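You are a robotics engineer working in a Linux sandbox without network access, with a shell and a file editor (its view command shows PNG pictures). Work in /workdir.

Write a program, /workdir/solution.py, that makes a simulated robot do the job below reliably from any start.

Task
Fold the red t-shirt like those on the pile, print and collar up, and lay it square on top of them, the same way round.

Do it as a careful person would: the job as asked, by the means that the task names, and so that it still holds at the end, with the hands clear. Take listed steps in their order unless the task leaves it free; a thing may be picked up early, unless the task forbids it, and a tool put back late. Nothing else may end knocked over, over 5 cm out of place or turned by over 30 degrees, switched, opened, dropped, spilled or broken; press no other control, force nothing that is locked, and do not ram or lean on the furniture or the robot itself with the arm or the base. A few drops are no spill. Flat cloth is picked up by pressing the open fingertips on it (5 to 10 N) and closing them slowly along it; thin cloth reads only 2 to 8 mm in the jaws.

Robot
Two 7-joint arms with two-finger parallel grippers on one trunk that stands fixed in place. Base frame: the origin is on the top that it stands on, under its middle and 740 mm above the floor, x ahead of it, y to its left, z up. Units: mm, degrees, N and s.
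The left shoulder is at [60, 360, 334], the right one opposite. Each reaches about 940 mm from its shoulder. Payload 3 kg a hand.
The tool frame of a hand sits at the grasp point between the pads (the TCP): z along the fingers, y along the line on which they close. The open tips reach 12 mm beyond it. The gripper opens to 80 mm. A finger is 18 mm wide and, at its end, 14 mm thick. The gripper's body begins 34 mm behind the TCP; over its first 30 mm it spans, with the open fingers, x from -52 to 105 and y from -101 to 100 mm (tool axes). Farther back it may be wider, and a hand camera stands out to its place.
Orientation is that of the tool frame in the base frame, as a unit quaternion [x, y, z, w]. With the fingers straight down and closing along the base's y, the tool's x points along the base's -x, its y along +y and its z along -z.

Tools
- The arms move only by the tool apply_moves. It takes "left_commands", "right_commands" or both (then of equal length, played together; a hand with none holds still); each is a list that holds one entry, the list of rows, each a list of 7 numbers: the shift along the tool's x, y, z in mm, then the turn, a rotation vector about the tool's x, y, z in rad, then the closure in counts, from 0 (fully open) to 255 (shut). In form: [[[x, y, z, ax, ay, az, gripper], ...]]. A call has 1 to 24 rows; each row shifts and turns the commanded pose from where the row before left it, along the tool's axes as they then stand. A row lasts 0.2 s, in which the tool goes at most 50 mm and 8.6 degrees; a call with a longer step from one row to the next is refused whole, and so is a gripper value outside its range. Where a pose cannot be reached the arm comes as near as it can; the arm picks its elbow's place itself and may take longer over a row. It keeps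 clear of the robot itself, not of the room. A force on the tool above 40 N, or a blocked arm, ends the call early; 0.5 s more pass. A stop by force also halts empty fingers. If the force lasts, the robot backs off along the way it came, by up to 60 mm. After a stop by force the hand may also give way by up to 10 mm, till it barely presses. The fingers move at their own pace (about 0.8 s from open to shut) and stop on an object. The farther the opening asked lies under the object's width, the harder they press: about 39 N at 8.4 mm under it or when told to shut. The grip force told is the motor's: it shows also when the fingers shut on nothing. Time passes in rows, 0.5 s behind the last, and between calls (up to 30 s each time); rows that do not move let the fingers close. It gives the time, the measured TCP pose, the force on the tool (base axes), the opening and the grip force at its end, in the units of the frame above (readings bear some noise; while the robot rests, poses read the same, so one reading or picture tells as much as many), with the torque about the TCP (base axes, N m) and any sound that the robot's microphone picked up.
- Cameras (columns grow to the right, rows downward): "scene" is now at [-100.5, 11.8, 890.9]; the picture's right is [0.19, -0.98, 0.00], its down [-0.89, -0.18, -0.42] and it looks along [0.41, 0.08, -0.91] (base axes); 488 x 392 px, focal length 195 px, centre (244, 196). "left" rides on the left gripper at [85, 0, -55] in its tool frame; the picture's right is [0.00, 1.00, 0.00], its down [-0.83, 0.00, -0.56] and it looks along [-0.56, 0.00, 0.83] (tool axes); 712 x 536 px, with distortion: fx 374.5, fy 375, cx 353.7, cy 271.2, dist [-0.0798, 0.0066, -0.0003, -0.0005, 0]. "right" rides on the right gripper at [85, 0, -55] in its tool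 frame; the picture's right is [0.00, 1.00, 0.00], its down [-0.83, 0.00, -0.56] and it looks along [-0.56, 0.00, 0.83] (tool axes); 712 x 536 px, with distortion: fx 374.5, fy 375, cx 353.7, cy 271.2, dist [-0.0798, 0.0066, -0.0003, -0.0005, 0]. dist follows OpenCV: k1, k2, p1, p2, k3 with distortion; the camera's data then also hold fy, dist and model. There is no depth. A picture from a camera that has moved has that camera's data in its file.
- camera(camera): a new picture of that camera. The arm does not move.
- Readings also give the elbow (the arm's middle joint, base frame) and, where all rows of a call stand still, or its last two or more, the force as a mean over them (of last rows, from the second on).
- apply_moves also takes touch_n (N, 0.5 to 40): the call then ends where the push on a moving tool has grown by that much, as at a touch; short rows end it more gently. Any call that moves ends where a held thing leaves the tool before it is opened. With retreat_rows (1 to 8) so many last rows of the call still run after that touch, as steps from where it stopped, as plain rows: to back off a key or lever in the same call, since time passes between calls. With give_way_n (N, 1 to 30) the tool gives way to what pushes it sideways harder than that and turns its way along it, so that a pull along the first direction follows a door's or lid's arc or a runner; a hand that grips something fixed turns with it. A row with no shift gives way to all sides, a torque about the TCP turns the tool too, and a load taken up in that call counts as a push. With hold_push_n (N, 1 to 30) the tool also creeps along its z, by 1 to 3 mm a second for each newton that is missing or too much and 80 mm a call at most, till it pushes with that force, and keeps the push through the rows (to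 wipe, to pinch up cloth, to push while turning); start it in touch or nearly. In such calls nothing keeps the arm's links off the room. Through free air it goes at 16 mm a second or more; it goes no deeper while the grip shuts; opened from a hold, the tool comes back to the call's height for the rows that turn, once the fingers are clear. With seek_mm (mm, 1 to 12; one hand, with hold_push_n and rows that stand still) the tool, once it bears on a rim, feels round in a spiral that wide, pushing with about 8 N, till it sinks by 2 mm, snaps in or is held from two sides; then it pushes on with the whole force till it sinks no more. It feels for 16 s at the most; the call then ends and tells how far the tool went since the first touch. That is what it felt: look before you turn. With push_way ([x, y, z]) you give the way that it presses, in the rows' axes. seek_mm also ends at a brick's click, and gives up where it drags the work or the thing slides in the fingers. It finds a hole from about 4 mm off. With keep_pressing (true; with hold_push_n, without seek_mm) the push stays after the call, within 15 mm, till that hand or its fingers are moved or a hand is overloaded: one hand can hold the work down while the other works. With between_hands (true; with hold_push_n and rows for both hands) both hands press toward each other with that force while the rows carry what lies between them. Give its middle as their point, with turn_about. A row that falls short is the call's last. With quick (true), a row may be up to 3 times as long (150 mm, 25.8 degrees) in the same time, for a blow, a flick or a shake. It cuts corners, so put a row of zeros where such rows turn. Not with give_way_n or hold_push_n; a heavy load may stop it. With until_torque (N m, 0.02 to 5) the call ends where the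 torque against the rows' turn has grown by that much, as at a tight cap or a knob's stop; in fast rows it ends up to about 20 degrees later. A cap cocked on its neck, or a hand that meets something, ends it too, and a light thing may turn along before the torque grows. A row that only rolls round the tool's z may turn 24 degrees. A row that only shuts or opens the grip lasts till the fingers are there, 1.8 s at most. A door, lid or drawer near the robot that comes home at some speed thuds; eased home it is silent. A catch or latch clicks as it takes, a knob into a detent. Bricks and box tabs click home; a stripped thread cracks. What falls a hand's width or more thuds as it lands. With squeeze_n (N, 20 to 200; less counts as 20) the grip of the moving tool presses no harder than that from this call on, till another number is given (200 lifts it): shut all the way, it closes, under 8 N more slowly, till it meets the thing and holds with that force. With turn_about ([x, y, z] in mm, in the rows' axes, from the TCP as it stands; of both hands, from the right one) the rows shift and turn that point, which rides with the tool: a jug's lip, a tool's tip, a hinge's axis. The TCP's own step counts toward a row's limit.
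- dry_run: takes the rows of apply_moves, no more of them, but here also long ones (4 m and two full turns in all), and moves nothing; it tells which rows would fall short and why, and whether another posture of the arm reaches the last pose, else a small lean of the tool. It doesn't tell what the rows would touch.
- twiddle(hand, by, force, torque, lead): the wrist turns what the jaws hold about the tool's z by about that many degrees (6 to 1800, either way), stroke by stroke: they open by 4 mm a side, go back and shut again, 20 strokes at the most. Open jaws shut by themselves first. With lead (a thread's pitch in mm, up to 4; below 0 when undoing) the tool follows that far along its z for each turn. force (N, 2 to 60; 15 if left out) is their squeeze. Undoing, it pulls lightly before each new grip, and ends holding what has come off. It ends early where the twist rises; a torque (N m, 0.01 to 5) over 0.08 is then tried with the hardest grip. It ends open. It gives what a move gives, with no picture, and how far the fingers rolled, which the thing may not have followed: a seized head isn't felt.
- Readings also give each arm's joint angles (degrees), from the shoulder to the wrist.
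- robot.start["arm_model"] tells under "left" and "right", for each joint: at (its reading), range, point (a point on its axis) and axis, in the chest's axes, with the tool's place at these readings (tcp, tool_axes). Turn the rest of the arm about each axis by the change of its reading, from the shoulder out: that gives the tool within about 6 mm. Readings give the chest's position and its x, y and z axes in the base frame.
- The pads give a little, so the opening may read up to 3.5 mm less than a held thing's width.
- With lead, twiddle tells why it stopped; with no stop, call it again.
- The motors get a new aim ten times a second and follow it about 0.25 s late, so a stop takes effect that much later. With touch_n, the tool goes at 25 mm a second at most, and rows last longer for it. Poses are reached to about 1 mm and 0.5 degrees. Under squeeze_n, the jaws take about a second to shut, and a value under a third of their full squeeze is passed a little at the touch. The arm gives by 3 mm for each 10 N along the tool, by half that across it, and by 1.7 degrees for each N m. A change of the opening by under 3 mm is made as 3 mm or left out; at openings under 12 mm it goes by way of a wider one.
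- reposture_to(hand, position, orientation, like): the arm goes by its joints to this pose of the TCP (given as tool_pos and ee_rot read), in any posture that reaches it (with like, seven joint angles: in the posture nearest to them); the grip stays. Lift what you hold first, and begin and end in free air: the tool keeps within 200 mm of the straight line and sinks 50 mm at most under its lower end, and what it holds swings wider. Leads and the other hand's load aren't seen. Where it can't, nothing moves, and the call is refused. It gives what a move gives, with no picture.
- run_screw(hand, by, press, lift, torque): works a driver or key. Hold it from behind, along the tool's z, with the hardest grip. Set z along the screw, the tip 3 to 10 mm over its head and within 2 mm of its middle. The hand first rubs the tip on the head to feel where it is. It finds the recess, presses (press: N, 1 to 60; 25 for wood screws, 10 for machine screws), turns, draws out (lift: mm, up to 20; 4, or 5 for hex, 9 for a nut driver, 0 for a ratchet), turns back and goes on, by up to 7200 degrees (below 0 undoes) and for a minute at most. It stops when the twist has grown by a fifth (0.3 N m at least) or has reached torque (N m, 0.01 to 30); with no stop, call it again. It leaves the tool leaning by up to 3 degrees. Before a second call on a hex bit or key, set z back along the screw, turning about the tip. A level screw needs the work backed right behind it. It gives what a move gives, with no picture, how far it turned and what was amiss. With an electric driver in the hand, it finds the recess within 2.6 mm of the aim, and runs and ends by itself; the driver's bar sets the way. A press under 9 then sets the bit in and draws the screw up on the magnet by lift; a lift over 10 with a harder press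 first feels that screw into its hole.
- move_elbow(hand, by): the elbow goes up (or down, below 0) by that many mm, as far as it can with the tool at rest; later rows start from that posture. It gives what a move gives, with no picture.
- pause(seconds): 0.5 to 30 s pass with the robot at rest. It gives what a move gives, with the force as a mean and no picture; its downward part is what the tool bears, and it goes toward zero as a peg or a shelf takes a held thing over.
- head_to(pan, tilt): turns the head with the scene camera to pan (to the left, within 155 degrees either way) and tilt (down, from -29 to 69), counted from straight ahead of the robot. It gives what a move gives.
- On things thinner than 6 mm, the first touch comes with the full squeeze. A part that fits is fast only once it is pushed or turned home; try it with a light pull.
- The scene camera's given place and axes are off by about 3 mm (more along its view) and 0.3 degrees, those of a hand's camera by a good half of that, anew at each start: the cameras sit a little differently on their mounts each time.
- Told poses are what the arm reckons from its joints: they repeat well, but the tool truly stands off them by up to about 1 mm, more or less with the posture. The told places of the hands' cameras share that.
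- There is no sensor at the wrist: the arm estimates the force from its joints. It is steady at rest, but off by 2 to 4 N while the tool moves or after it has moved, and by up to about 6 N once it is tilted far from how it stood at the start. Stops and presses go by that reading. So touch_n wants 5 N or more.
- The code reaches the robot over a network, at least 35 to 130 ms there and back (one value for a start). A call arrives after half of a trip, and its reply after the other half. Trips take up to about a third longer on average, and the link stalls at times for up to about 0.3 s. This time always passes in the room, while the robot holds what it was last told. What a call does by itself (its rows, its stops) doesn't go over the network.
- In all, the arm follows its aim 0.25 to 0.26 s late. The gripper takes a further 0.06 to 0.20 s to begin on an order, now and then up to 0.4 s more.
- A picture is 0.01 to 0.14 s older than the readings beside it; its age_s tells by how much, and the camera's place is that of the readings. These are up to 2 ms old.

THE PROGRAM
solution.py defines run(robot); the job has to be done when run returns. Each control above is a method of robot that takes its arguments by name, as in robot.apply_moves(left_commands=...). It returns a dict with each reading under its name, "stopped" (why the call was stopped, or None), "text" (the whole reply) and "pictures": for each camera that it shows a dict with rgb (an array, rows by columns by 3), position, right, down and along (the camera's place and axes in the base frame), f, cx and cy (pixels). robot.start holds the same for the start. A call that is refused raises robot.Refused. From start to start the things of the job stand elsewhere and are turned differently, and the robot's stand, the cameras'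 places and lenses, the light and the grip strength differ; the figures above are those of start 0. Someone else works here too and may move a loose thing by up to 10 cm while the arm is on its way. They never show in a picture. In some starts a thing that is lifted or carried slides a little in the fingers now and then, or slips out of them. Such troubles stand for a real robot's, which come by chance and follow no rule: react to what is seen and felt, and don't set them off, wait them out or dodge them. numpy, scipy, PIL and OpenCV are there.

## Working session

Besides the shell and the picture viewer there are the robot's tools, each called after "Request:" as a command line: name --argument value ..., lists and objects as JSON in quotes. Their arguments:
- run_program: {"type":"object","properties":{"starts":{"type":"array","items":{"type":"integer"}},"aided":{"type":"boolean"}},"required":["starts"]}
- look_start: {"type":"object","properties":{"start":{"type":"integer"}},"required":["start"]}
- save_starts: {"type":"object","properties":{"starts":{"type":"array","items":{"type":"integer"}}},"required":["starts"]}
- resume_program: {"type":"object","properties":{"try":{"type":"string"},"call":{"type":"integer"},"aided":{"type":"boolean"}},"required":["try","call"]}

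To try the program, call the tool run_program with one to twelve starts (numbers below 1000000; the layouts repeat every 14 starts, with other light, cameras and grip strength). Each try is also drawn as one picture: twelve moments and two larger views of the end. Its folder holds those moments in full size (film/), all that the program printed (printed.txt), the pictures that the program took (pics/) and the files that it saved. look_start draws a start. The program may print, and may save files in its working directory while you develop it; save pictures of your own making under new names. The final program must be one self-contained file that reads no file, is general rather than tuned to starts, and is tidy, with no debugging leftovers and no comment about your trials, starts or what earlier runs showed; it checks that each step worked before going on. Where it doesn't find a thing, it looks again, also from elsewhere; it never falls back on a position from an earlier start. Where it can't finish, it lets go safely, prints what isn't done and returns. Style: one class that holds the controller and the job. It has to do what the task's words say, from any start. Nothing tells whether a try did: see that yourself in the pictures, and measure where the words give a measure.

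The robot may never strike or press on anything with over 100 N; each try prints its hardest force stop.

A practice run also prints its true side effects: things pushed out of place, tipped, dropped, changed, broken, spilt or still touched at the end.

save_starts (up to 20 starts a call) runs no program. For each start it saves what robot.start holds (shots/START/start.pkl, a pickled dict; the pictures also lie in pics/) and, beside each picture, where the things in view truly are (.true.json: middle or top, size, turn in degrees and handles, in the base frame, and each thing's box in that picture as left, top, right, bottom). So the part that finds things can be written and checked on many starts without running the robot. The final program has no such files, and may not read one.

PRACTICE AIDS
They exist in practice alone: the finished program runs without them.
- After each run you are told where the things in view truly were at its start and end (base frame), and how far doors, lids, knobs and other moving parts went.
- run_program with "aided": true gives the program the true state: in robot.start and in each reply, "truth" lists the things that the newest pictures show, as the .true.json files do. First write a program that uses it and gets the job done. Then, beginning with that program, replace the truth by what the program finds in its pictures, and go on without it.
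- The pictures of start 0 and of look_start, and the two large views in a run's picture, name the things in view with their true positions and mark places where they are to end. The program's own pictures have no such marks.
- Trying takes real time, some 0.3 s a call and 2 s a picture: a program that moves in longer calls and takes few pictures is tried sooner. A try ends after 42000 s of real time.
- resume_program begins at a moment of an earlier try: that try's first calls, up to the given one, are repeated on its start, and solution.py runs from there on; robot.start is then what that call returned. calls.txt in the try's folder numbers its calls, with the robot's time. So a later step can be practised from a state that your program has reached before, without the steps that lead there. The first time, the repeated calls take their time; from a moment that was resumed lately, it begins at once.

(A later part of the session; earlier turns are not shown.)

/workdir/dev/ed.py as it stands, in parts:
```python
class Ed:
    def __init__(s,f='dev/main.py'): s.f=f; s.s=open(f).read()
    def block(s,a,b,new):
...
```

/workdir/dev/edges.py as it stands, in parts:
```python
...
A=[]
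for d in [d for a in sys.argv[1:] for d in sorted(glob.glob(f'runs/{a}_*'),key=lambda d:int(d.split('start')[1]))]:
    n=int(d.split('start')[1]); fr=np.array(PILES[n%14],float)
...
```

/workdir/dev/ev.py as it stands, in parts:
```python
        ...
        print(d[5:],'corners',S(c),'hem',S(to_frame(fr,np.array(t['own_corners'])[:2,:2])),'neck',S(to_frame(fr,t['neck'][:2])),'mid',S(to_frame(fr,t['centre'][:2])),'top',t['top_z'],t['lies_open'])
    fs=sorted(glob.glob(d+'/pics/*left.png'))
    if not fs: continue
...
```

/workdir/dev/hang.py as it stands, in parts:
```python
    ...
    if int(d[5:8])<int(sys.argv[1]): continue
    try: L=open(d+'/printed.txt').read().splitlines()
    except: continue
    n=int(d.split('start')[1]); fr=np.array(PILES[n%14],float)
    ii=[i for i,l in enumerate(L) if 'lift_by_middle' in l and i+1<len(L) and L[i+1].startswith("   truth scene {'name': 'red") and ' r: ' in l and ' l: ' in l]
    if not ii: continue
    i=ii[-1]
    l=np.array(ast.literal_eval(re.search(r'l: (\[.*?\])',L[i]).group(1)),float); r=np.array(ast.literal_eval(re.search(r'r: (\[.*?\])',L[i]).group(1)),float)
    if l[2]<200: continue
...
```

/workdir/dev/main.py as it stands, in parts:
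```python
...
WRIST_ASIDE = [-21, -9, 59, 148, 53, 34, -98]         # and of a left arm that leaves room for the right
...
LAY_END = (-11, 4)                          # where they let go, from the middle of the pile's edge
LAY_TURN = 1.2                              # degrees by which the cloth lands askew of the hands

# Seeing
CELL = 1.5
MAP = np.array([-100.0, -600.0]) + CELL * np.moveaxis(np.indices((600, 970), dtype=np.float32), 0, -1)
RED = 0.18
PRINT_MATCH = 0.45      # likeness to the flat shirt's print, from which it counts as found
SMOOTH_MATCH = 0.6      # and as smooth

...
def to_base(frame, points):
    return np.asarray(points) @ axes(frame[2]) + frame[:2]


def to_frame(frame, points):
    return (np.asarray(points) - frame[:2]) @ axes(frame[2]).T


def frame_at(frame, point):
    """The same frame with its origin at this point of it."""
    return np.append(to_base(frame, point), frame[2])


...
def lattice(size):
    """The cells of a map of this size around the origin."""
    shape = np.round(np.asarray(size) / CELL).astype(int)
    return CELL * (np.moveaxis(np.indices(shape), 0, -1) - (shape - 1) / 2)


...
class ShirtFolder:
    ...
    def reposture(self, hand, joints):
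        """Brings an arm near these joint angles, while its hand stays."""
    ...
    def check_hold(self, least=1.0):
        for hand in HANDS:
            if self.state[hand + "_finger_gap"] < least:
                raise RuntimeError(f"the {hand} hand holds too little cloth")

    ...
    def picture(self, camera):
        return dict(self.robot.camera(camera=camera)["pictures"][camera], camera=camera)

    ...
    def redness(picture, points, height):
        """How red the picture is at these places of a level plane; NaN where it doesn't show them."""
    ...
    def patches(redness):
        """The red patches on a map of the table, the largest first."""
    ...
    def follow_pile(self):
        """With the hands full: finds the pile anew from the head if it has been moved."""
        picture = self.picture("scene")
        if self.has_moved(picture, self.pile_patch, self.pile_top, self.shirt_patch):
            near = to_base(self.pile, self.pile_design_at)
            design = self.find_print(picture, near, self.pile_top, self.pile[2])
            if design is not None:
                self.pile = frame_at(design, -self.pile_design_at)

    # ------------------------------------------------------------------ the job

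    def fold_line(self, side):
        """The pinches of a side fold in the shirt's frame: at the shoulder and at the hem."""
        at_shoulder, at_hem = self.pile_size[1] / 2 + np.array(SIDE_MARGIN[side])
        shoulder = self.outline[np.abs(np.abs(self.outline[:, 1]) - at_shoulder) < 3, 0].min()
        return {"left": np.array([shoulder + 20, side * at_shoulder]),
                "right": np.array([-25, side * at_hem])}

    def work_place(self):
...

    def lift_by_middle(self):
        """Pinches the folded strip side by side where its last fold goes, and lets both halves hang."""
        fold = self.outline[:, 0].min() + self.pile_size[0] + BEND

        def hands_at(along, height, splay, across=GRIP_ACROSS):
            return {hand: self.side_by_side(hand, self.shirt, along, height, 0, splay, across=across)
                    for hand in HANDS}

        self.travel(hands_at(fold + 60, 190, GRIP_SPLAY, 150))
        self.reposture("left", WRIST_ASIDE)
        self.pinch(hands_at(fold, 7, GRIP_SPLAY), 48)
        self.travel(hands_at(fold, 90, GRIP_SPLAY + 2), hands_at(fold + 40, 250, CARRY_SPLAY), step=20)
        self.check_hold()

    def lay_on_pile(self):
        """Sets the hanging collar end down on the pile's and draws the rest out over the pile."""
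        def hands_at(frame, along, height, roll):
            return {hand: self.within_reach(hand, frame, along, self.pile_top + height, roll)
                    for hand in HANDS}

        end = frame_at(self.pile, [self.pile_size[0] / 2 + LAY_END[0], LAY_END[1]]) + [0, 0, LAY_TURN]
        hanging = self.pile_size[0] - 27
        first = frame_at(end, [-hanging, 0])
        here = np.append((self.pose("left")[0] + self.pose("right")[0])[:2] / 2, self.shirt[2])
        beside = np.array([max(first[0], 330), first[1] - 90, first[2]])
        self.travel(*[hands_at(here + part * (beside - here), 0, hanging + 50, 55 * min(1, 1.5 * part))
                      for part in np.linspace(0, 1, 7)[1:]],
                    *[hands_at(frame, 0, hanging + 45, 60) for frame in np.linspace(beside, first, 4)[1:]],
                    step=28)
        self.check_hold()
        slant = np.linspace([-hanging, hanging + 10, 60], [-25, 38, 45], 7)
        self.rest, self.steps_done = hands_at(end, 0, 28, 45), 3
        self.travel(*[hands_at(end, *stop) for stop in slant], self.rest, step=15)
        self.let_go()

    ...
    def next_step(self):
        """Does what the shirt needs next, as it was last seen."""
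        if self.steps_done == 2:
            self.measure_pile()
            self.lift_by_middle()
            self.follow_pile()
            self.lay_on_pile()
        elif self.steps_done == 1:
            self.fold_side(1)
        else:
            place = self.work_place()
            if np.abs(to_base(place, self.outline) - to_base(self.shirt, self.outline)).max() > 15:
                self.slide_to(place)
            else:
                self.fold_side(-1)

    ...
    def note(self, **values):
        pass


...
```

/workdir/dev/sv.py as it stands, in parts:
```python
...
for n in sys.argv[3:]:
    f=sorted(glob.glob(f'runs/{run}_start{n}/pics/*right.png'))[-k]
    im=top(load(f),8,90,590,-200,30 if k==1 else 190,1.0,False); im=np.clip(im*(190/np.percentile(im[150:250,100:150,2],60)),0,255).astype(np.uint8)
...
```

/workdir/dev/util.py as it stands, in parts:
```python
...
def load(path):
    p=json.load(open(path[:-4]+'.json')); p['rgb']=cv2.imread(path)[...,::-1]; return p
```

View /tmp/h.png

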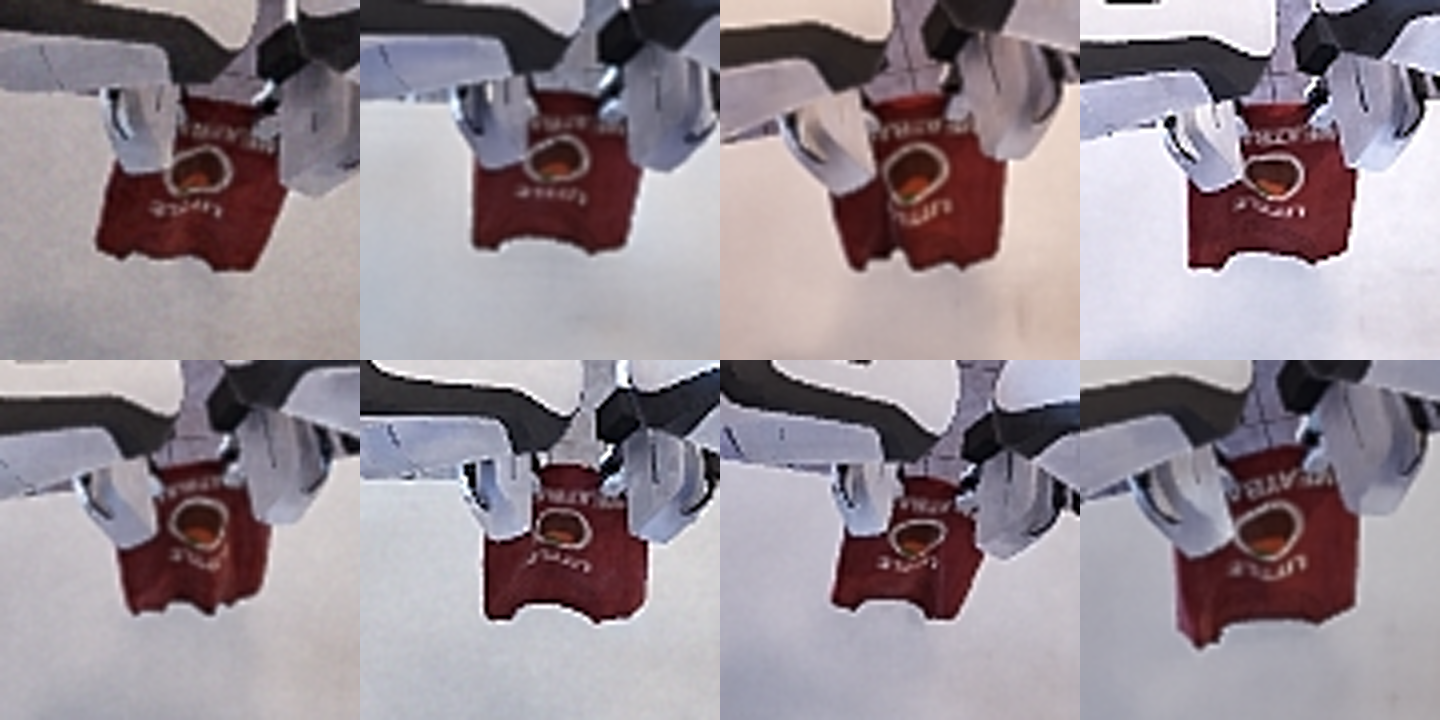

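```bash
cd /workdir && cat > dev/hang2.py <<'E'
import sys,glob,re,ast; sys.path.insert(0,'dev')
from util import *
from main import *
PILES=[(288.5,529,-14),(304,461,-13),(403,420,24),(315,447,8),(292,472,32),(324,521,-8),(371,461,-3),(376,391,-26),(337,457,-8),(364,357,9),(327,459,-29),(438,259,-3),(367,382,33),(383,417,-3)]
A=[]
for d in [d for a in sys.argv[1:] for d in sorted(glob.glob(f'runs/{a}_*'))]:
    L=open(d+'/printed.txt').read().splitlines()
    n=int(d.split('start')[1]); fr=np.array(PILES[n%14],float)
    i=[i for i,l in enumerate(L) if 'lift_by_middle' in l and ' r: ' in l and ' l: ' in l][-1]
    l=np.array(ast.literal_eval(re.search(r'l: (\[.*?\])',L[i]).group(1)),float); r=np.array(ast.literal_eval(re.search(r'r: (\[.*?\])',L[i]).group(1)),float)
    yaw=float(re.findall(r'NOTE shirt=\[(.*?)\]','\n'.join(L))[-1].split()[2])
    hf=np.array([*(l+r)[:2]/2,yaw])
    sc=sorted(glob.glob(d+'/pics/*scene.png'))
    ps=dict(load(sc[-1]),camera='scene')
    cells=lattice([40,300])+[-25,0]
    red=ShirtFolder.redness(ps,to_base(hf,cells),95)>RED
    c=cells[red][:,1]; m=(c.min()+c.max())/2
    # camera bias from first picture
    p0=dict(load(sc[0]),camera='scene')
    t0=[ast.literal_eval(x[x.index('{'):]) for x in L if x.startswith("   truth scene {'name': 'red")]
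    p=dict(load(sorted(glob.glob(d+'/pics/*left.png'))[-2]),camera='left')
    pa=min(ShirtFolder.patches(ShirtFolder.redness(p,MAP,76)),key=lambda q:np.linalg.norm(q['centre']-fr[:2]))
    a,cc=to_frame(fr,pa['outline']).T
    sh=cc[a<-20]; e=(sh.max()+sh.min())/2; f=cc[(a>55)&(a<95)]
    # bias: strip in the last scene picture before the pinch against the hand camera
    pb=dict(load(sc[-2]),camera='scene'); pr=dict(load(sorted(glob.glob(d+'/pics/*right.png'))[-1]),camera='right')
    cl=lattice([40,300])+[-200,0]
    b=[cl[ShirtFolder.redness(q,to_base(hf,cl),8)>RED][:,1].mean() for q in (pb,pr)]
    print(d[5:],f'yaw {fr[2]:.0f} hang {m:.1f} mean {c.mean():.1f} w {np.ptp(c):.0f} bias {b[0]:.1f} {b[1]:.1f} end {e:.1f} fold {(f.max()+f.min())/2:.1f}')
    A.append([m,m-(b[0]-b[1]),c.mean()-(b[0]-b[1]),fr[2],e])
A=np.array(A); np.set_printoptions(precision=2,suppress=True); print(A.mean(0),A.std(0)); print(np.corrcoef(A.T)[-1])
for k in (0,1,2):
    X=np.c_[np.ones(len(A)),A[:,k],A[:,3]]; c=np.linalg.lstsq(X,A[:,-1],rcond=None)[0]; print(c,(A[:,-1]-X@c).std())
E
python3 dev/hang2.py 091
```

```text
091_start11200 yaw -14 hang 3.0 mean 4.4 w 170 bias 2.4 0.9 end 3.8 fold 3.2
091_start11201 yaw -13 hang -1.5 mean -0.2 w 164 bias -0.1 -0.4 end -7.7 fold -1.7
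091_start11202 yaw 24 hang -2.2 mean -0.8 w 165 bias -2.4 -0.1 end 1.9 fold -1.5
091_start11203 yaw 8 hang 9.0 mean 11.6 w 182 bias 5.6 0.0 end 9.3 fold 5.0
091_start11204 yaw 32 hang 1.5 mean 4.3 w 160 bias -0.6 0.4 end -2.9 fold -4.6
091_start11205 yaw -8 hang -17.2 mean -15.6 w 180 bias -6.9 -0.1 end -7.4 fold -0.6
091_start11208 yaw -8 hang 3.0 mean 4.7 w 164 bias 4.5 1.3 end -8.0 fold -1.7
091_start11210 yaw -29 hang 12.0 mean 14.0 w 176 bias -0.0 -0.0 end 7.1 fold 3.3
[ 0.94  0.87  2.74 -1.   -0.49] [ 8.24  5.8   6.01 19.33  6.52]
[ 0.68  0.7   0.7  -0.01  1.  ]
[-0.97  0.54  0.03] 4.777014720016846
[-1.15  0.8   0.04] 4.627543908562748
[-2.58  0.77  0.02] 4.610500104027794
```

```bash
cd /workdir && python3 - <<'E'
s=open('dev/main.py').read()
s=s.replace("SMOOTH_MATCH = 0.6      #","SMOOTH_MATCH = 0.65     #")
s=s.replace('''LAY_TURN = 1.2                              # degrees by which the cloth lands askew of the hands
''','''LAY_TURN = 1.2                              # degrees by which the cloth lands askew of the hands,
SWAY_TURN = 0.27                            # and so many more for each mm that it hangs aside
''')
s=s.replace('''    # ------------------------------------------------------------------ the job
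''','''    def middle_across(self, along, height):
        """Where, across the shirt's frame, the head sees the middle of the strip; NaN if it is hidden."""
        cells = lattice([40, 300]) + [along, 0]
        across = cells[self.redness(self.picture("scene"), to_base(self.shirt, cells), height) > RED, 1]
        return (across.min() + across.max()) / 2 if len(across) * CELL ** 2 > 4000 else np.nan

    # ------------------------------------------------------------------ the job
''')
s=s.replace('''        """Pinches the folded strip side by side where its last fold goes, and lets both halves hang."""
''','''        """Pinches the folded strip side by side where its last fold goes, and lets both halves hang.

        Returns how far to the left of the hands the collar end hangs.
        """
''')
s=s.replace('''        self.reposture("left", WRIST_ASIDE)
''','''        self.reposture("left", WRIST_ASIDE)
        lying = self.middle_across(fold - 160, 8)
''')
s=s.replace('''CARRY_SPLAY), step=20)
        self.check_hold()

    def lay_on_pile(self):''','''CARRY_SPLAY), step=20)
        self.check_hold()
        return np.clip(np.nan_to_num(self.middle_across(fold + 15, 95) - lying), -15, 15)

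    def lay_on_pile(self, sway):''')
s=s.replace('''        end = frame_at(self.pile, [self.pile_size[0] / 2 + LAY_END[0], LAY_END[1]]) + [0, 0, LAY_TURN]
''','''        self.note(sway=sway)
        end = frame_at(self.pile, [self.pile_size[0] / 2 + LAY_END[0], LAY_END[1]])
        end[2] += LAY_TURN + SWAY_TURN * sway
''')
s=s.replace('''            self.lift_by_middle()
            self.follow_pile()
            self.lay_on_pile()
''','''            sway = self.lift_by_middle()
            self.follow_pile()
            self.lay_on_pile(sway)
''')
open('dev/main.py','w').write(s)
E
python3 - <<'E'
import re
s=open('/workdir/dev/hang2.py').read()
s=s.replace("    print(d[5:],f'yaw","    print(len(c)*CELL**2,(ShirtFolder.redness(pb,to_base(hf,cl),8)>RED).sum()*CELL**2,end=' ')\n    print(d[5:],f'yaw")
open('/workdir/dev/hang2.py','w').write(s)
E
python3 dev/hang2.py 091 | head -8; cat dev/main.py dev/hooks.py > solution.py; python3 -c "import solution"
```

```text
6576.75 6912.0 091_start11200 yaw -14 hang 3.0 mean 4.4 w 170 bias 2.4 0.9 end 3.8 fold 3.2
6171.75 6932.25 091_start11201 yaw -13 hang -1.5 mean -0.2 w 164 bias -0.1 -0.4 end -7.7 fold -1.7
6239.25 7067.25 091_start11202 yaw 24 hang -2.2 mean -0.8 w 165 bias -2.4 -0.1 end 1.9 fold -1.5
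6912.0 7011.0 091_start11203 yaw 8 hang 9.0 mean 11.6 w 182 bias 5.6 0.0 end 9.3 fold 5.0
6068.25 7031.25 091_start11204 yaw 32 hang 1.5 mean 4.3 w 160 bias -0.6 0.4 end -2.9 fold -4.6
7186.5 6720.75 091_start11205 yaw -8 hang -17.2 mean -15.6 w 180 bias -6.9 -0.1 end -7.4 fold -0.6
6462.0 6709.5 091_start11208 yaw -8 hang 3.0 mean 4.7 w 164 bias 4.5 1.3 end -8.0 fold -1.7
6689.25 6792.75 091_start11210 yaw -29 hang 12.0 mean 14.0 w 176 bias -0.0 -0.0 end 7.1 fold 3.3
```

```bash
cd /workdir && python3 - <<'E'
s=open('dev/main.py').read()
s=s.replace('''        return (across.min() + across.max()) / 2 if len(across) * CELL ** 2 > 4000 else np.nan
''','''        width = len(across) * CELL / len(cells)
        return (across.min() + across.max()) / 2 if 0.75 < width / self.pile_size[1] < 1.15 else np.nan
''')
open('dev/main.py','w').write(s)
E
cat dev/main.py dev/hooks.py > solution.py; python3 - <<'E'
import sys,glob; sys.path.insert(0,'dev')
from util import *
from main import *
s=ShirtFolder.__new__(ShirtFolder); s.pile_size=np.array([222,185.]); 
import re
for d in sorted(glob.glob('runs/091_*')):
    T=open(d+'/printed.txt').read()
    s.shirt=np.array(re.findall(r'NOTE shirt=\[(.*?)\]',T)[-1].split(),float)
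    sc=sorted(glob.glob(d+'/pics/*scene.png'))
    s.picture=lambda c:dict(load(sc[-2]),camera='scene'); a=s.middle_across(-232-160,8)
    s.picture=lambda c:dict(load(sc[-1]),camera='scene'); b=s.middle_across(-232+15,95)
    print(d,a,b)
E
```

```text
runs/091_start11200 3.0 nan
runs/091_start11201 1.5 nan
runs/091_start11202 -2.25 nan
runs/091_start11203 6.0 nan
runs/091_start11204 -1.5 nan
runs/091_start11205 -5.25 -14.25
runs/091_start11208 2.25 nan
runs/091_start11210 0.0 nan
```

Request:
run_program --starts '[11200,11201,11202,11203,11204,11206,11207,11209,11210,11211,11212,5612]' --aided true

```text
start 11200: the program ran to its end; ended at 167 s after 95 calls; force stops 0; side effects: none; picture: runs/092_start11200/film.png
truly, at the start (base frame, mm): red t-shirt middle [326.0, 57.0, 2.0], its own corners (two of the hem, then the upper outer ends) [[576.0, -80.0, 2.0], [536.0, 250.0, 2.0], [182.0, 294.0, 3.0], [242.0, -207.0, 3.0]], the middle of its top edge [125.0, 33.0, 2.0], 100% lying open; folded red t-shirt middle [289.0, 529.0, 52.0], turned 76.0 degrees; folded red t-shirt middle [288.0, 542.0, 31.0], turned 77.0 degrees; folded red t-shirt middle [281.0, 536.0, 10.0], turned 74.0 degrees
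truly, at the end (base frame, mm): red t-shirt middle [300.0, 532.0, 77.0], its own corners (two of the hem, then the upper outer ends) [[210.0, 544.0, 72.0], [212.0, 580.0, 67.0], [232.0, 498.0, 81.0], [255.0, 539.0, 67.0]], the middle of its top edge [196.0, 563.0, 64.0], 27% lying open; folded red t-shirt middle [289.0, 529.0, 52.0], turned 76.0 degrees; folded red t-shirt middle [288.0, 542.0, 31.0], turned 77.0 degrees; folded red t-shirt middle [281.0, 536.0, 10.0], turned 74.0 degrees

start 11201: the program ran to its end; ended at 166 s after 95 calls; force stops 0; side effects: none; picture: runs/092_start11201/film.png
truly, at the start (base frame, mm): red t-shirt middle [312.0, -3.0, 2.0], its own corners (two of the hem, then the upper outer ends) [[565.0, -135.0, 2.0], [518.0, 195.0, 2.0], [163.0, 231.0, 2.0], [234.0, -269.0, 3.0]], the middle of its top edge [111.0, -31.0, 2.0], 100% lying open
truly, at the end (base frame, mm): red t-shirt middle [318.0, 458.0, 76.0], its own corners (two of the hem, then the upper outer ends) [[222.0, 462.0, 71.0], [242.0, 491.0, 78.0], [258.0, 421.0, 78.0], [278.0, 470.0, 74.0]], the middle of its top edge [207.0, 484.0, 64.0], 27% lying open; folded red t-shirt middle [304.0, 461.0, 52.0], turned 77.0 degrees; folded red t-shirt middle [303.0, 475.0, 31.0], turned 78.0 degrees; folded red t-shirt middle [297.0, 468.0, 10.0], turned 76.0 degrees

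start 11202: the program ran to its end; ended at 165 s after 94 calls; force stops 0; side effects: none; picture: runs/092_start11202/film.png
truly, at the start (base frame, mm): red t-shirt middle [282.0, -34.0, 2.0], its own corners (two of the hem, then the upper outer ends) [[530.0, -174.0, 2.0], [494.0, 157.0, 2.0], [141.0, 205.0, 3.0], [197.0, -296.0, 2.0]], the middle of its top edge [80.0, -56.0, 2.0], 100% lying open; folded red t-shirt middle [403.0, 420.0, 52.0], turned 114.0 degrees; folded red t-shirt middle [397.0, 430.0, 31.0], turned 115.0 degrees; folded red t-shirt middle [394.0, 420.0, 10.0], turned 113.0 degrees
truly, at the end (base frame, mm): red t-shirt middle [417.0, 424.0, 77.0], its own corners (two of the hem, then the upper outer ends) [[362.0, 372.0, 87.0], [345.0, 405.0, 79.0], [391.0, 373.0, 78.0], [365.0, 422.0, 83.0]], the middle of its top edge [309.0, 390.0, 64.0], 28% lying open; folded red t-shirt middle [403.0, 420.0, 52.0], turned 114.0 degrees; folded red t-shirt middle [397.0, 430.0, 31.0], turned 115.0 degrees; folded red t-shirt middle [394.0, 420.0, 10.0], turned 113.0 degrees

start 11203: the program ran to its end; ended at 160 s after 95 calls; force stops 0; side effects: none; picture: runs/092_start11203/film.png
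truly, at the start (base frame, mm): red t-shirt middle [312.0, -2.0, 2.0], its own corners (two of the hem, then the upper outer ends) [[548.0, -162.0, 2.0], [538.0, 171.0, 2.0], [190.0, 247.0, 3.0], [205.0, -258.0, 3.0]], the middle of its top edge [109.0, -8.0, 2.0], 100% lying open; folded red t-shirt middle [315.0, 447.0, 52.0], turned 98.0 degrees
truly, at the end (base frame, mm): red t-shirt middle [327.0, 452.0, 77.0], its own corners (two of the hem, then the upper outer ends) [[257.0, 407.0, 78.0], [238.0, 462.0, 74.0], [291.0, 389.0, 91.0], [283.0, 419.0, 76.0]], the middle of its top edge [215.0, 439.0, 64.0], 27% lying open; folded red t-shirt middle [315.0, 447.0, 52.0], turned 98.0 degrees; folded red t-shirt middle [309.0, 448.0, 31.0], turned 99.0 degrees; folded red t-shirt middle [304.0, 441.0, 10.0], turned 97.0 degrees

start 11204: the program ran to its end; ended at 154 s after 95 calls; force stops 0; side effects: none; picture: runs/092_start11204/film.png
truly, at the start (base frame, mm): red t-shirt middle [279.0, 17.0, 2.0], its own corners (two of the hem, then the upper outer ends) [[547.0, -81.0, 2.0], [458.0, 240.0, 2.0], [101.0, 230.0, 3.0], [236.0, -256.0, 3.0]], the middle of its top edge [84.0, -37.0, 2.0], 100% lying open; folded red t-shirt middle [292.0, 472.0, 52.0], turned 122.0 degrees; folded red t-shirt middle [285.0, 472.0, 10.0], turned 120.0 degrees
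truly, at the end (base frame, mm): red t-shirt middle [311.0, 478.0, 76.0], its own corners (two of the hem, then the upper outer ends) [[242.0, 420.0, 69.0], [238.0, 445.0, 72.0], [276.0, 412.0, 79.0], [291.0, 456.0, 67.0]], the middle of its top edge [218.0, 412.0, 64.0], 28% lying open; folded red t-shirt middle [293.0, 472.0, 52.0], turned 122.0 degrees; folded red t-shirt middle [287.0, 480.0, 31.0], turned 123.0 degrees; folded red t-shirt middle [285.0, 472.0, 10.0], turned 120.0 degrees

start 11206: the program ran to its end; ended at 175 s after 108 calls; force stops 0; side effects: none; picture: runs/092_start11206/film.png
truly, at the start (base frame, mm): red t-shirt middle [314.0, 23.0, 2.0], its own corners (two of the hem, then the upper outer ends) [[549.0, -139.0, 2.0], [542.0, 194.0, 2.0], [194.0, 273.0, 3.0], [205.0, -232.0, 3.0]], the middle of its top edge [111.0, 19.0, 2.0], 100% lying open; folded red t-shirt middle [371.0, 461.0, 52.0], turned 87.0 degrees; folded red t-shirt middle [367.0, 469.0, 31.0], turned 88.0 degrees; folded red t-shirt middle [362.0, 465.0, 10.0], turned 86.0 degrees
truly, at the end (base frame, mm): red t-shirt middle [384.0, 461.0, 75.0], its own corners (two of the hem, then the upper outer ends) [[283.0, 437.0, 64.0], [299.0, 484.0, 68.0], [338.0, 415.0, 82.0], [352.0, 456.0, 74.0]], the middle of its top edge [277.0, 467.0, 64.0], 26% lying open; folded red t-shirt middle [371.0, 461.0, 52.0], turned 87.0 degrees; folded red t-shirt middle [367.0, 469.0, 31.0], turned 88.0 degrees; folded red t-shirt middle [362.0, 465.0, 10.0], turned 86.0 degrees

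start 11207: the program ran to its end; ended at 156 s after 93 calls; force stops 0; side effects: none; picture: runs/092_start11207/film.png
truly, at the start (base frame, mm): red t-shirt middle [272.0, 2.0, 2.0], its own corners (two of the hem, then the upper outer ends) [[499.0, -170.0, 2.0], [507.0, 163.0, 2.0], [163.0, 257.0, 3.0], [152.0, -247.0, 3.0]], the middle of its top edge [69.0, 7.0, 2.0], 100% lying open; folded red t-shirt middle [376.0, 391.0, 52.0], turned 64.0 degrees; folded red t-shirt middle [378.0, 395.0, 31.0], turned 65.0 degrees; folded red t-shirt middle [371.0, 391.0, 10.0], turned 63.0 degrees
truly, at the end (base frame, mm): red t-shirt middle [385.0, 385.0, 78.0], its own corners (two of the hem, then the upper outer ends) [[278.0, 365.0, 64.0], [322.0, 446.0, 68.0], [320.0, 351.0, 95.0], [360.0, 403.0, 74.0]], the middle of its top edge [283.0, 435.0, 64.0], 27% lying open; folded red t-shirt middle [376.0, 391.0, 52.0], turned 64.0 degrees; folded red t-shirt middle [378.0, 395.0, 31.0], turned 65.0 degrees; folded red t-shirt middle [371.0, 391.0, 10.0], turned 63.0 degrees

start 11209: the program ran to its end; ended at 151 s after 91 calls; force stops 0; side effects: none; picture: runs/092_start11209/film.png
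truly, at the start (base frame, mm): red t-shirt middle [276.0, -40.0, 2.0], its own corners (two of the hem, then the upper outer ends) [[548.0, -128.0, 2.0], [446.0, 189.0, 2.0], [92.0, 166.0, 2.0], [244.0, -315.0, 3.0]], the middle of its top edge [83.0, -102.0, 2.0], 100% lying open; folded red t-shirt middle [364.0, 357.0, 52.0], turned 99.0 degrees; folded red t-shirt middle [358.0, 358.0, 31.0], turned 100.0 degrees; folded red t-shirt middle [353.0, 351.0, 10.0], turned 97.0 degrees
truly, at the end (base frame, mm): red t-shirt middle [369.0, 366.0, 76.0], its own corners (two of the hem, then the upper outer ends) [[290.0, 328.0, 67.0], [274.0, 380.0, 68.0], [327.0, 313.0, 81.0], [328.0, 349.0, 70.0]], the middle of its top edge [259.0, 356.0, 64.0], 27% lying open; folded red t-shirt middle [364.0, 357.0, 52.0], turned 99.0 degrees; folded red t-shirt middle [358.0, 358.0, 31.0], turned 100.0 degrees; folded red t-shirt middle [353.0, 351.0, 10.0], turned 97.0 degrees

start 11210: the program ran to its end; ended at 181 s after 108 calls; force stops 0; side effects: none; picture: runs/092_start11210/film.png
truly, at the start (base frame, mm): red t-shirt middle [288.0, -27.0, 2.0], its own corners (two of the hem, then the upper outer ends) [[558.0, -118.0, 2.0], [460.0, 200.0, 2.0], [105.0, 181.0, 3.0], [253.0, -302.0, 3.0]], the middle of its top edge [94.0, -86.0, 2.0], 100% lying open; folded red t-shirt middle [327.0, 459.0, 52.0], turned 61.0 degrees; folded red t-shirt middle [329.0, 463.0, 31.0], turned 62.0 degrees; folded red t-shirt middle [322.0, 460.0, 10.0], turned 59.0 degrees
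truly, at the end (base frame, mm): red t-shirt middle [338.0, 459.0, 74.0], its own corners (two of the hem, then the upper outer ends) [[224.0, 471.0, 65.0], [272.0, 523.0, 73.0], [270.0, 438.0, 77.0], [302.0, 516.0, 74.0]], the middle of its top edge [253.0, 524.0, 64.0], 27% lying open; folded red t-shirt middle [327.0, 459.0, 52.0], turned 61.0 degrees; folded red t-shirt middle [329.0, 463.0, 31.0], turned 62.0 degrees; folded red t-shirt middle [322.0, 460.0, 10.0], turned 59.0 degrees

start 11211: the program ran to its end; ended at 152 s after 91 calls; force stops 0; side effects: none; picture: runs/092_start11211/film.png
truly, at the start (base frame, mm): red t-shirt middle [322.0, -65.0, 2.0], its own corners (two of the hem, then the upper outer ends) [[576.0, -194.0, 2.0], [525.0, 135.0, 2.0], [170.0, 167.0, 3.0], [248.0, -332.0, 3.0]], the middle of its top edge [122.0, -96.0, 2.0], 100% lying open; folded red t-shirt middle [438.0, 259.0, 52.0], turned 87.0 degrees; folded red t-shirt middle [435.0, 268.0, 31.0], turned 88.0 degrees; folded red t-shirt middle [430.0, 264.0, 10.0], turned 86.0 degrees
truly, at the end (base frame, mm): red t-shirt middle [446.0, 264.0, 76.0], its own corners (two of the hem, then the upper outer ends) [[368.0, 254.0, 85.0], [368.0, 277.0, 74.0], [397.0, 215.0, 78.0], [407.0, 277.0, 76.0]], the middle of its top edge [339.0, 271.0, 64.0], 27% lying open; folded red t-shirt middle [438.0, 259.0, 52.0], turned 87.0 degrees; folded red t-shirt middle [435.0, 268.0, 31.0], turned 88.0 degrees; folded red t-shirt middle [430.0, 264.0, 10.0], turned 86.0 degrees

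start 11212: the program ran to its end; ended at 173 s after 104 calls; force stops 0; side effects: none; picture: runs/092_start11212/film.png
truly, at the start (base frame, mm): red t-shirt middle [280.0, -14.0, 2.0], its own corners (two of the hem, then the upper outer ends) [[549.0, -108.0, 2.0], [455.0, 212.0, 2.0], [98.0, 196.0, 2.0], [242.0, -288.0, 3.0]], the middle of its top edge [86.0, -71.0, 2.0], 100% lying open; folded red t-shirt middle [367.0, 382.0, 52.0], turned 123.0 degrees; folded red t-shirt middle [361.0, 390.0, 31.0], turned 124.0 degrees; folded red t-shirt middle [360.0, 382.0, 10.0], turned 121.0 degrees
truly, at the end (base frame, mm): red t-shirt middle [383.0, 385.0, 75.0], its own corners (two of the hem, then the upper outer ends) [[347.0, 287.0, 65.0], [284.0, 355.0, 71.0], [355.0, 324.0, 80.0], [371.0, 337.0, 70.0]], the middle of its top edge [289.0, 327.0, 64.0], 28% lying open; folded red t-shirt middle [367.0, 382.0, 52.0], turned 123.0 degrees; folded red t-shirt middle [361.0, 390.0, 31.0], turned 124.0 degrees; folded red t-shirt middle [360.0, 382.0, 10.0], turned 121.0 degrees

start 5612: the program ran to its end; ended at 153 s after 91 calls; force stops 0; side effects: none; picture: runs/092_start5612/film.png
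truly, at the start (base frame, mm): red t-shirt middle [280.0, -14.0, 2.0], its own corners (two of the hem, then the upper outer ends) [[549.0, -108.0, 2.0], [455.0, 212.0, 2.0], [98.0, 196.0, 2.0], [242.0, -288.0, 3.0]], the middle of its top edge [86.0, -71.0, 2.0], 100% lying open; folded red t-shirt middle [367.0, 382.0, 52.0], turned 123.0 degrees; folded red t-shirt middle [361.0, 390.0, 31.0], turned 124.0 degrees; folded red t-shirt middle [360.0, 382.0, 10.0], turned 121.0 degrees
truly, at the end (base frame, mm): red t-shirt middle [369.0, 395.0, 77.0], its own corners (two of the hem, then the upper outer ends) [[308.0, 335.0, 67.0], [285.0, 359.0, 72.0], [352.0, 333.0, 80.0], [310.0, 375.0, 86.0]], the middle of its top edge [272.0, 342.0, 64.0], 27% lying open; folded red t-shirt middle [367.0, 382.0, 52.0], turned 123.0 degrees; folded red t-shirt middle [361.0, 390.0, 31.0], turned 124.0 degrees; folded red t-shirt middle [360.0, 382.0, 10.0], turned 121.0 degrees
```

```bash
cd /workdir && for d in runs/092_*; do echo $d $(grep -E "Setback|Done|Not done|TEXT|sway" $d/printed.txt | cut -c1-120) $(grep "NOTE score" $d/printed.txt | tail -2 | cut -c8-18); done; python3 dev/hang2.py 092; python3 - <<'E'
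import pickle,gzip,glob
s=pickle.load(gzip.open(sorted(glob.glob('/workdir/runs/092_start11200/**/state_*.pkl',recursive=True))[0]))
print(s['outline'][:,0].min(),s['pile_size'])
E
mkdir -p keep; for d in runs/09[12]_*; do k=keep/$(basename $d); mkdir -p $k/pics; cp $d/printed.txt $k; for c in scene left right; do for f in $(ls $d/pics/*_$c.png | tail -4); do cp $f ${f%.png}.json $k/pics; done; done; done; python3 dev/ev.py 092 | cut -c1-170
```

```text
runs/092_start11200 NOTE sway=1.5 Done: the folded shirt lies 13 mm and 1 degrees off the pile, with 11 mm overhang. score=0.75 score=0.77
runs/092_start11201 NOTE sway=0.0 Done: the folded shirt lies 4 mm and 0 degrees off the pile, with 11 mm overhang. score=0.89 score=0.9 d
runs/092_start11202 NOTE sway=-8.25 Done: the folded shirt lies 10 mm and 4 degrees off the pile, with 12 mm overhang. score=0.67 score=0.67
runs/092_start11203 NOTE sway=1.5 Done: the folded shirt lies 7 mm and 0 degrees off the pile, with 8 mm overhang. score=0.68 score=0.68
runs/092_start11204 NOTE sway=4.5 Done: the folded shirt lies 5 mm and 2 degrees off the pile, with 13 mm overhang. score=0.7 d score=0.7 d
runs/092_start11206 NOTE sway=0.75 Done: the folded shirt lies 7 mm and 0 degrees off the pile, with 7 mm overhang. score=0.58 score=0.72
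runs/092_start11207 NOTE sway=-3.0 Done: the folded shirt lies 10 mm and 0 degrees off the pile, with 9 mm overhang. score=0.89 score=0.89
runs/092_start11209 NOTE sway=0.0 Done: the folded shirt lies 17 mm and 3 degrees off the pile, with 17 mm overhang. score=0.67 score=0.67
runs/092_start11210 NOTE sway=3.75 Done: the folded shirt lies 17 mm and 4 degrees off the pile, with 19 mm overhang. score=0.59 score=0.49
runs/092_start11211 NOTE sway=-5.25 Done: the folded shirt lies 12 mm and 0 degrees off the pile, with 14 mm overhang. score=0.81 score=0.81
runs/092_start11212 NOTE sway=0.0 Done: the folded shirt lies 4 mm and 2 degrees off the pile, with 13 mm overhang. score=0.44 score=0.6 d
runs/092_start5612 NOTE sway=-3.0 Done: the folded shirt lies 20 mm and 2 degrees off the pile, with 13 mm overhang. score=0.75 score=0.75
6696.0 0.0 092_start11200 yaw -14 hang 3.8 mean 6.8 w 171 bias nan 0.1 end 7.4 fold 4.6
5811.75 0.0 092_start11201 yaw -13 hang -1.5 mean 0.3 w 160 bias nan -0.2 end -4.3 fold -2.7
7240.5 0.0 092_start11202 yaw 24 hang -9.8 mean -8.9 w 180 bias nan 1.7 end -3.2 fold 4.4
6354.0 0.0 092_start11203 yaw 8 hang 5.2 mean 7.3 w 162 bias nan -1.5 end -0.5 fold 2.3
6558.75 0.0 092_start11204 yaw 32 hang 6.0 mean 8.4 w 166 bias nan 1.4 end -7.9 fold -7.8
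6453.0 0.0 092_start11206 yaw -3 hang -3.0 mean -0.7 w 170 bias nan 0.3 end 0.1 fold 2.6
6466.5 0.0 092_start11207 yaw -26 hang -0.8 mean 0.8 w 165 bias nan -0.1 end -5.6 fold -2.4
6162.75 0.0 092_start11209 yaw 9 hang 2.2 mean 4.8 w 162 bias nan 0.6 end 12.2 fold 8.2
6446.25 0.0 092_start11210 yaw -29 hang 6.8 mean 8.6 w 165 bias nan 0.2 end 4.8 fold 1.9
6423.75 0.0 092_start11211 yaw -3 hang -6.0 mean -4.9 w 164 bias nan 0.3 end 7.7 fold 7.4
5436.0 0.0 092_start11212 yaw 33 hang -3.0 mean -1.1 w 154 bias nan -1.2 end -1.9 fold -1.5
6113.25 0.0 092_start5612 yaw 33 hang -3.8 mean -2.2 w 162 bias nan -0.2 end 11.0 fold 9.5
[-0.31   nan   nan  4.25  1.67] [ 4.94   nan   nan 21.61  6.45]
[ 0.01   nan   nan -0.05  1.  ]
[ 1.73 -0.   -0.01] 6.445495804263069
 ** On entry to DLASCL parameter number  4 had an illegal value
 ** On entry to DLASCL parameter number  4 had an illegal value
-448.1401865173218 [221.9642276  184.80743394]
092_start5612 corners [[110,-66,84],[109,89,69],[-105,97,79],[-90,-81,68]] hem [[-75,-7],[-81,25]] neck [-101,18] mid [9,10] top 100 0.27
092_start11200 corners [[109,86,74],[-95,102,70],[-90,-86,70],[99,-80,88]] hem [[-80,-5],[-87,31]] neck [-98,10] mid [10,6] top 100 0.27
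092_start11201 corners [[117,84,80],[-97,87,78],[-90,-89,70],[116,-77,81]] hem [[-80,-17],[-67,15]] neck [-100,1] mid [14,0] top 98 0.27
092_start11202 corners [[108,-71,87],[111,81,84],[-93,97,68],[-84,-94,61]] hem [[-57,-27],[-59,10]] neck [-98,11] mid [14,-2] top 110 0.28
092_start11203 corners [[112,-65,76],[115,86,77],[-99,84,85],[-91,-82,77]] hem [[-63,-32],[-74,26]] neck [-100,6] mid [13,3] top 102 0.27
092_start11204 corners [[120,-84,83],[106,85,79],[-91,90,72],[-80,-100,62]] hem [[-71,-17],[-61,6]] neck [-95,-11] mid [18,-4] top 96 0.28
092_start11206 corners [[105,91,73],[-92,96,73],[-86,-88,81],[107,-74,68]] hem [[-87,-29],[-73,19]] neck [-94,1] mid [13,1] top 97 0.26
092_start11207 corners [[113,83,79],[-102,87,76],[-95,-89,75],[108,-76,75]] hem [[-77,-66],[-73,26]] neck [-103,-1] mid [11,-1] top 104 0.27
092_start11209 corners [[104,-69,73],[111,84,73],[-98,105,74],[-95,-81,78]] hem [[-78,-17],[-85,37]] neck [-104,15] mid [6,8] top 97 0.27
092_start11210 corners [[106,86,81],[-87,109,76],[-86,-86,83],[109,-73,76]] hem [[-96,-39],[-79,29]] neck [-96,21] mid [10,5] top 95 0.27
092_start11211 corners [[108,-69,70],[107,91,69],[-98,95,76],[-94,-82,75]] hem [[-70,-9],[-71,14]] neck [-99,7] mid [8,5] top 96 0.27
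092_start11212 corners [[119,-75,73],[112,81,75],[-97,83,83],[-77,-98,70]] hem [[-69,-69],[-84,23]] neck [-95,-4] mid [15,-6] top 99 0.28/workdir/dev/hang2.py:28: RuntimeWarning: Mean of empty slice.
  b=[cl[ShirtFolder.redness(q,to_base(hf,cl),8)>RED][:,1].mean() for q in (pb,pr)]
numpy/_core/_methods.py:144: RuntimeWarning: invalid value encountered in scalar divide
  ret = ret.dtype.type(ret / rcount)
Traceback (most recent call last):
  File "/workdir/dev/hang2.py", line 34, in <module>
    X=np.c_[np.ones(len(A)),A[:,k],A[:,3]]; c=np.linalg.lstsq(X,A[:,-1],rcond=None)[0]; print(c,(A[:,-1]-X@c).std())
                                              ~~~~~~~~~~~~~~~^^^^^^^^^^^^^^^^^^^^^^
numpy.linalg.LinAlgError: SVD did not converge in Linear Least Squares
```

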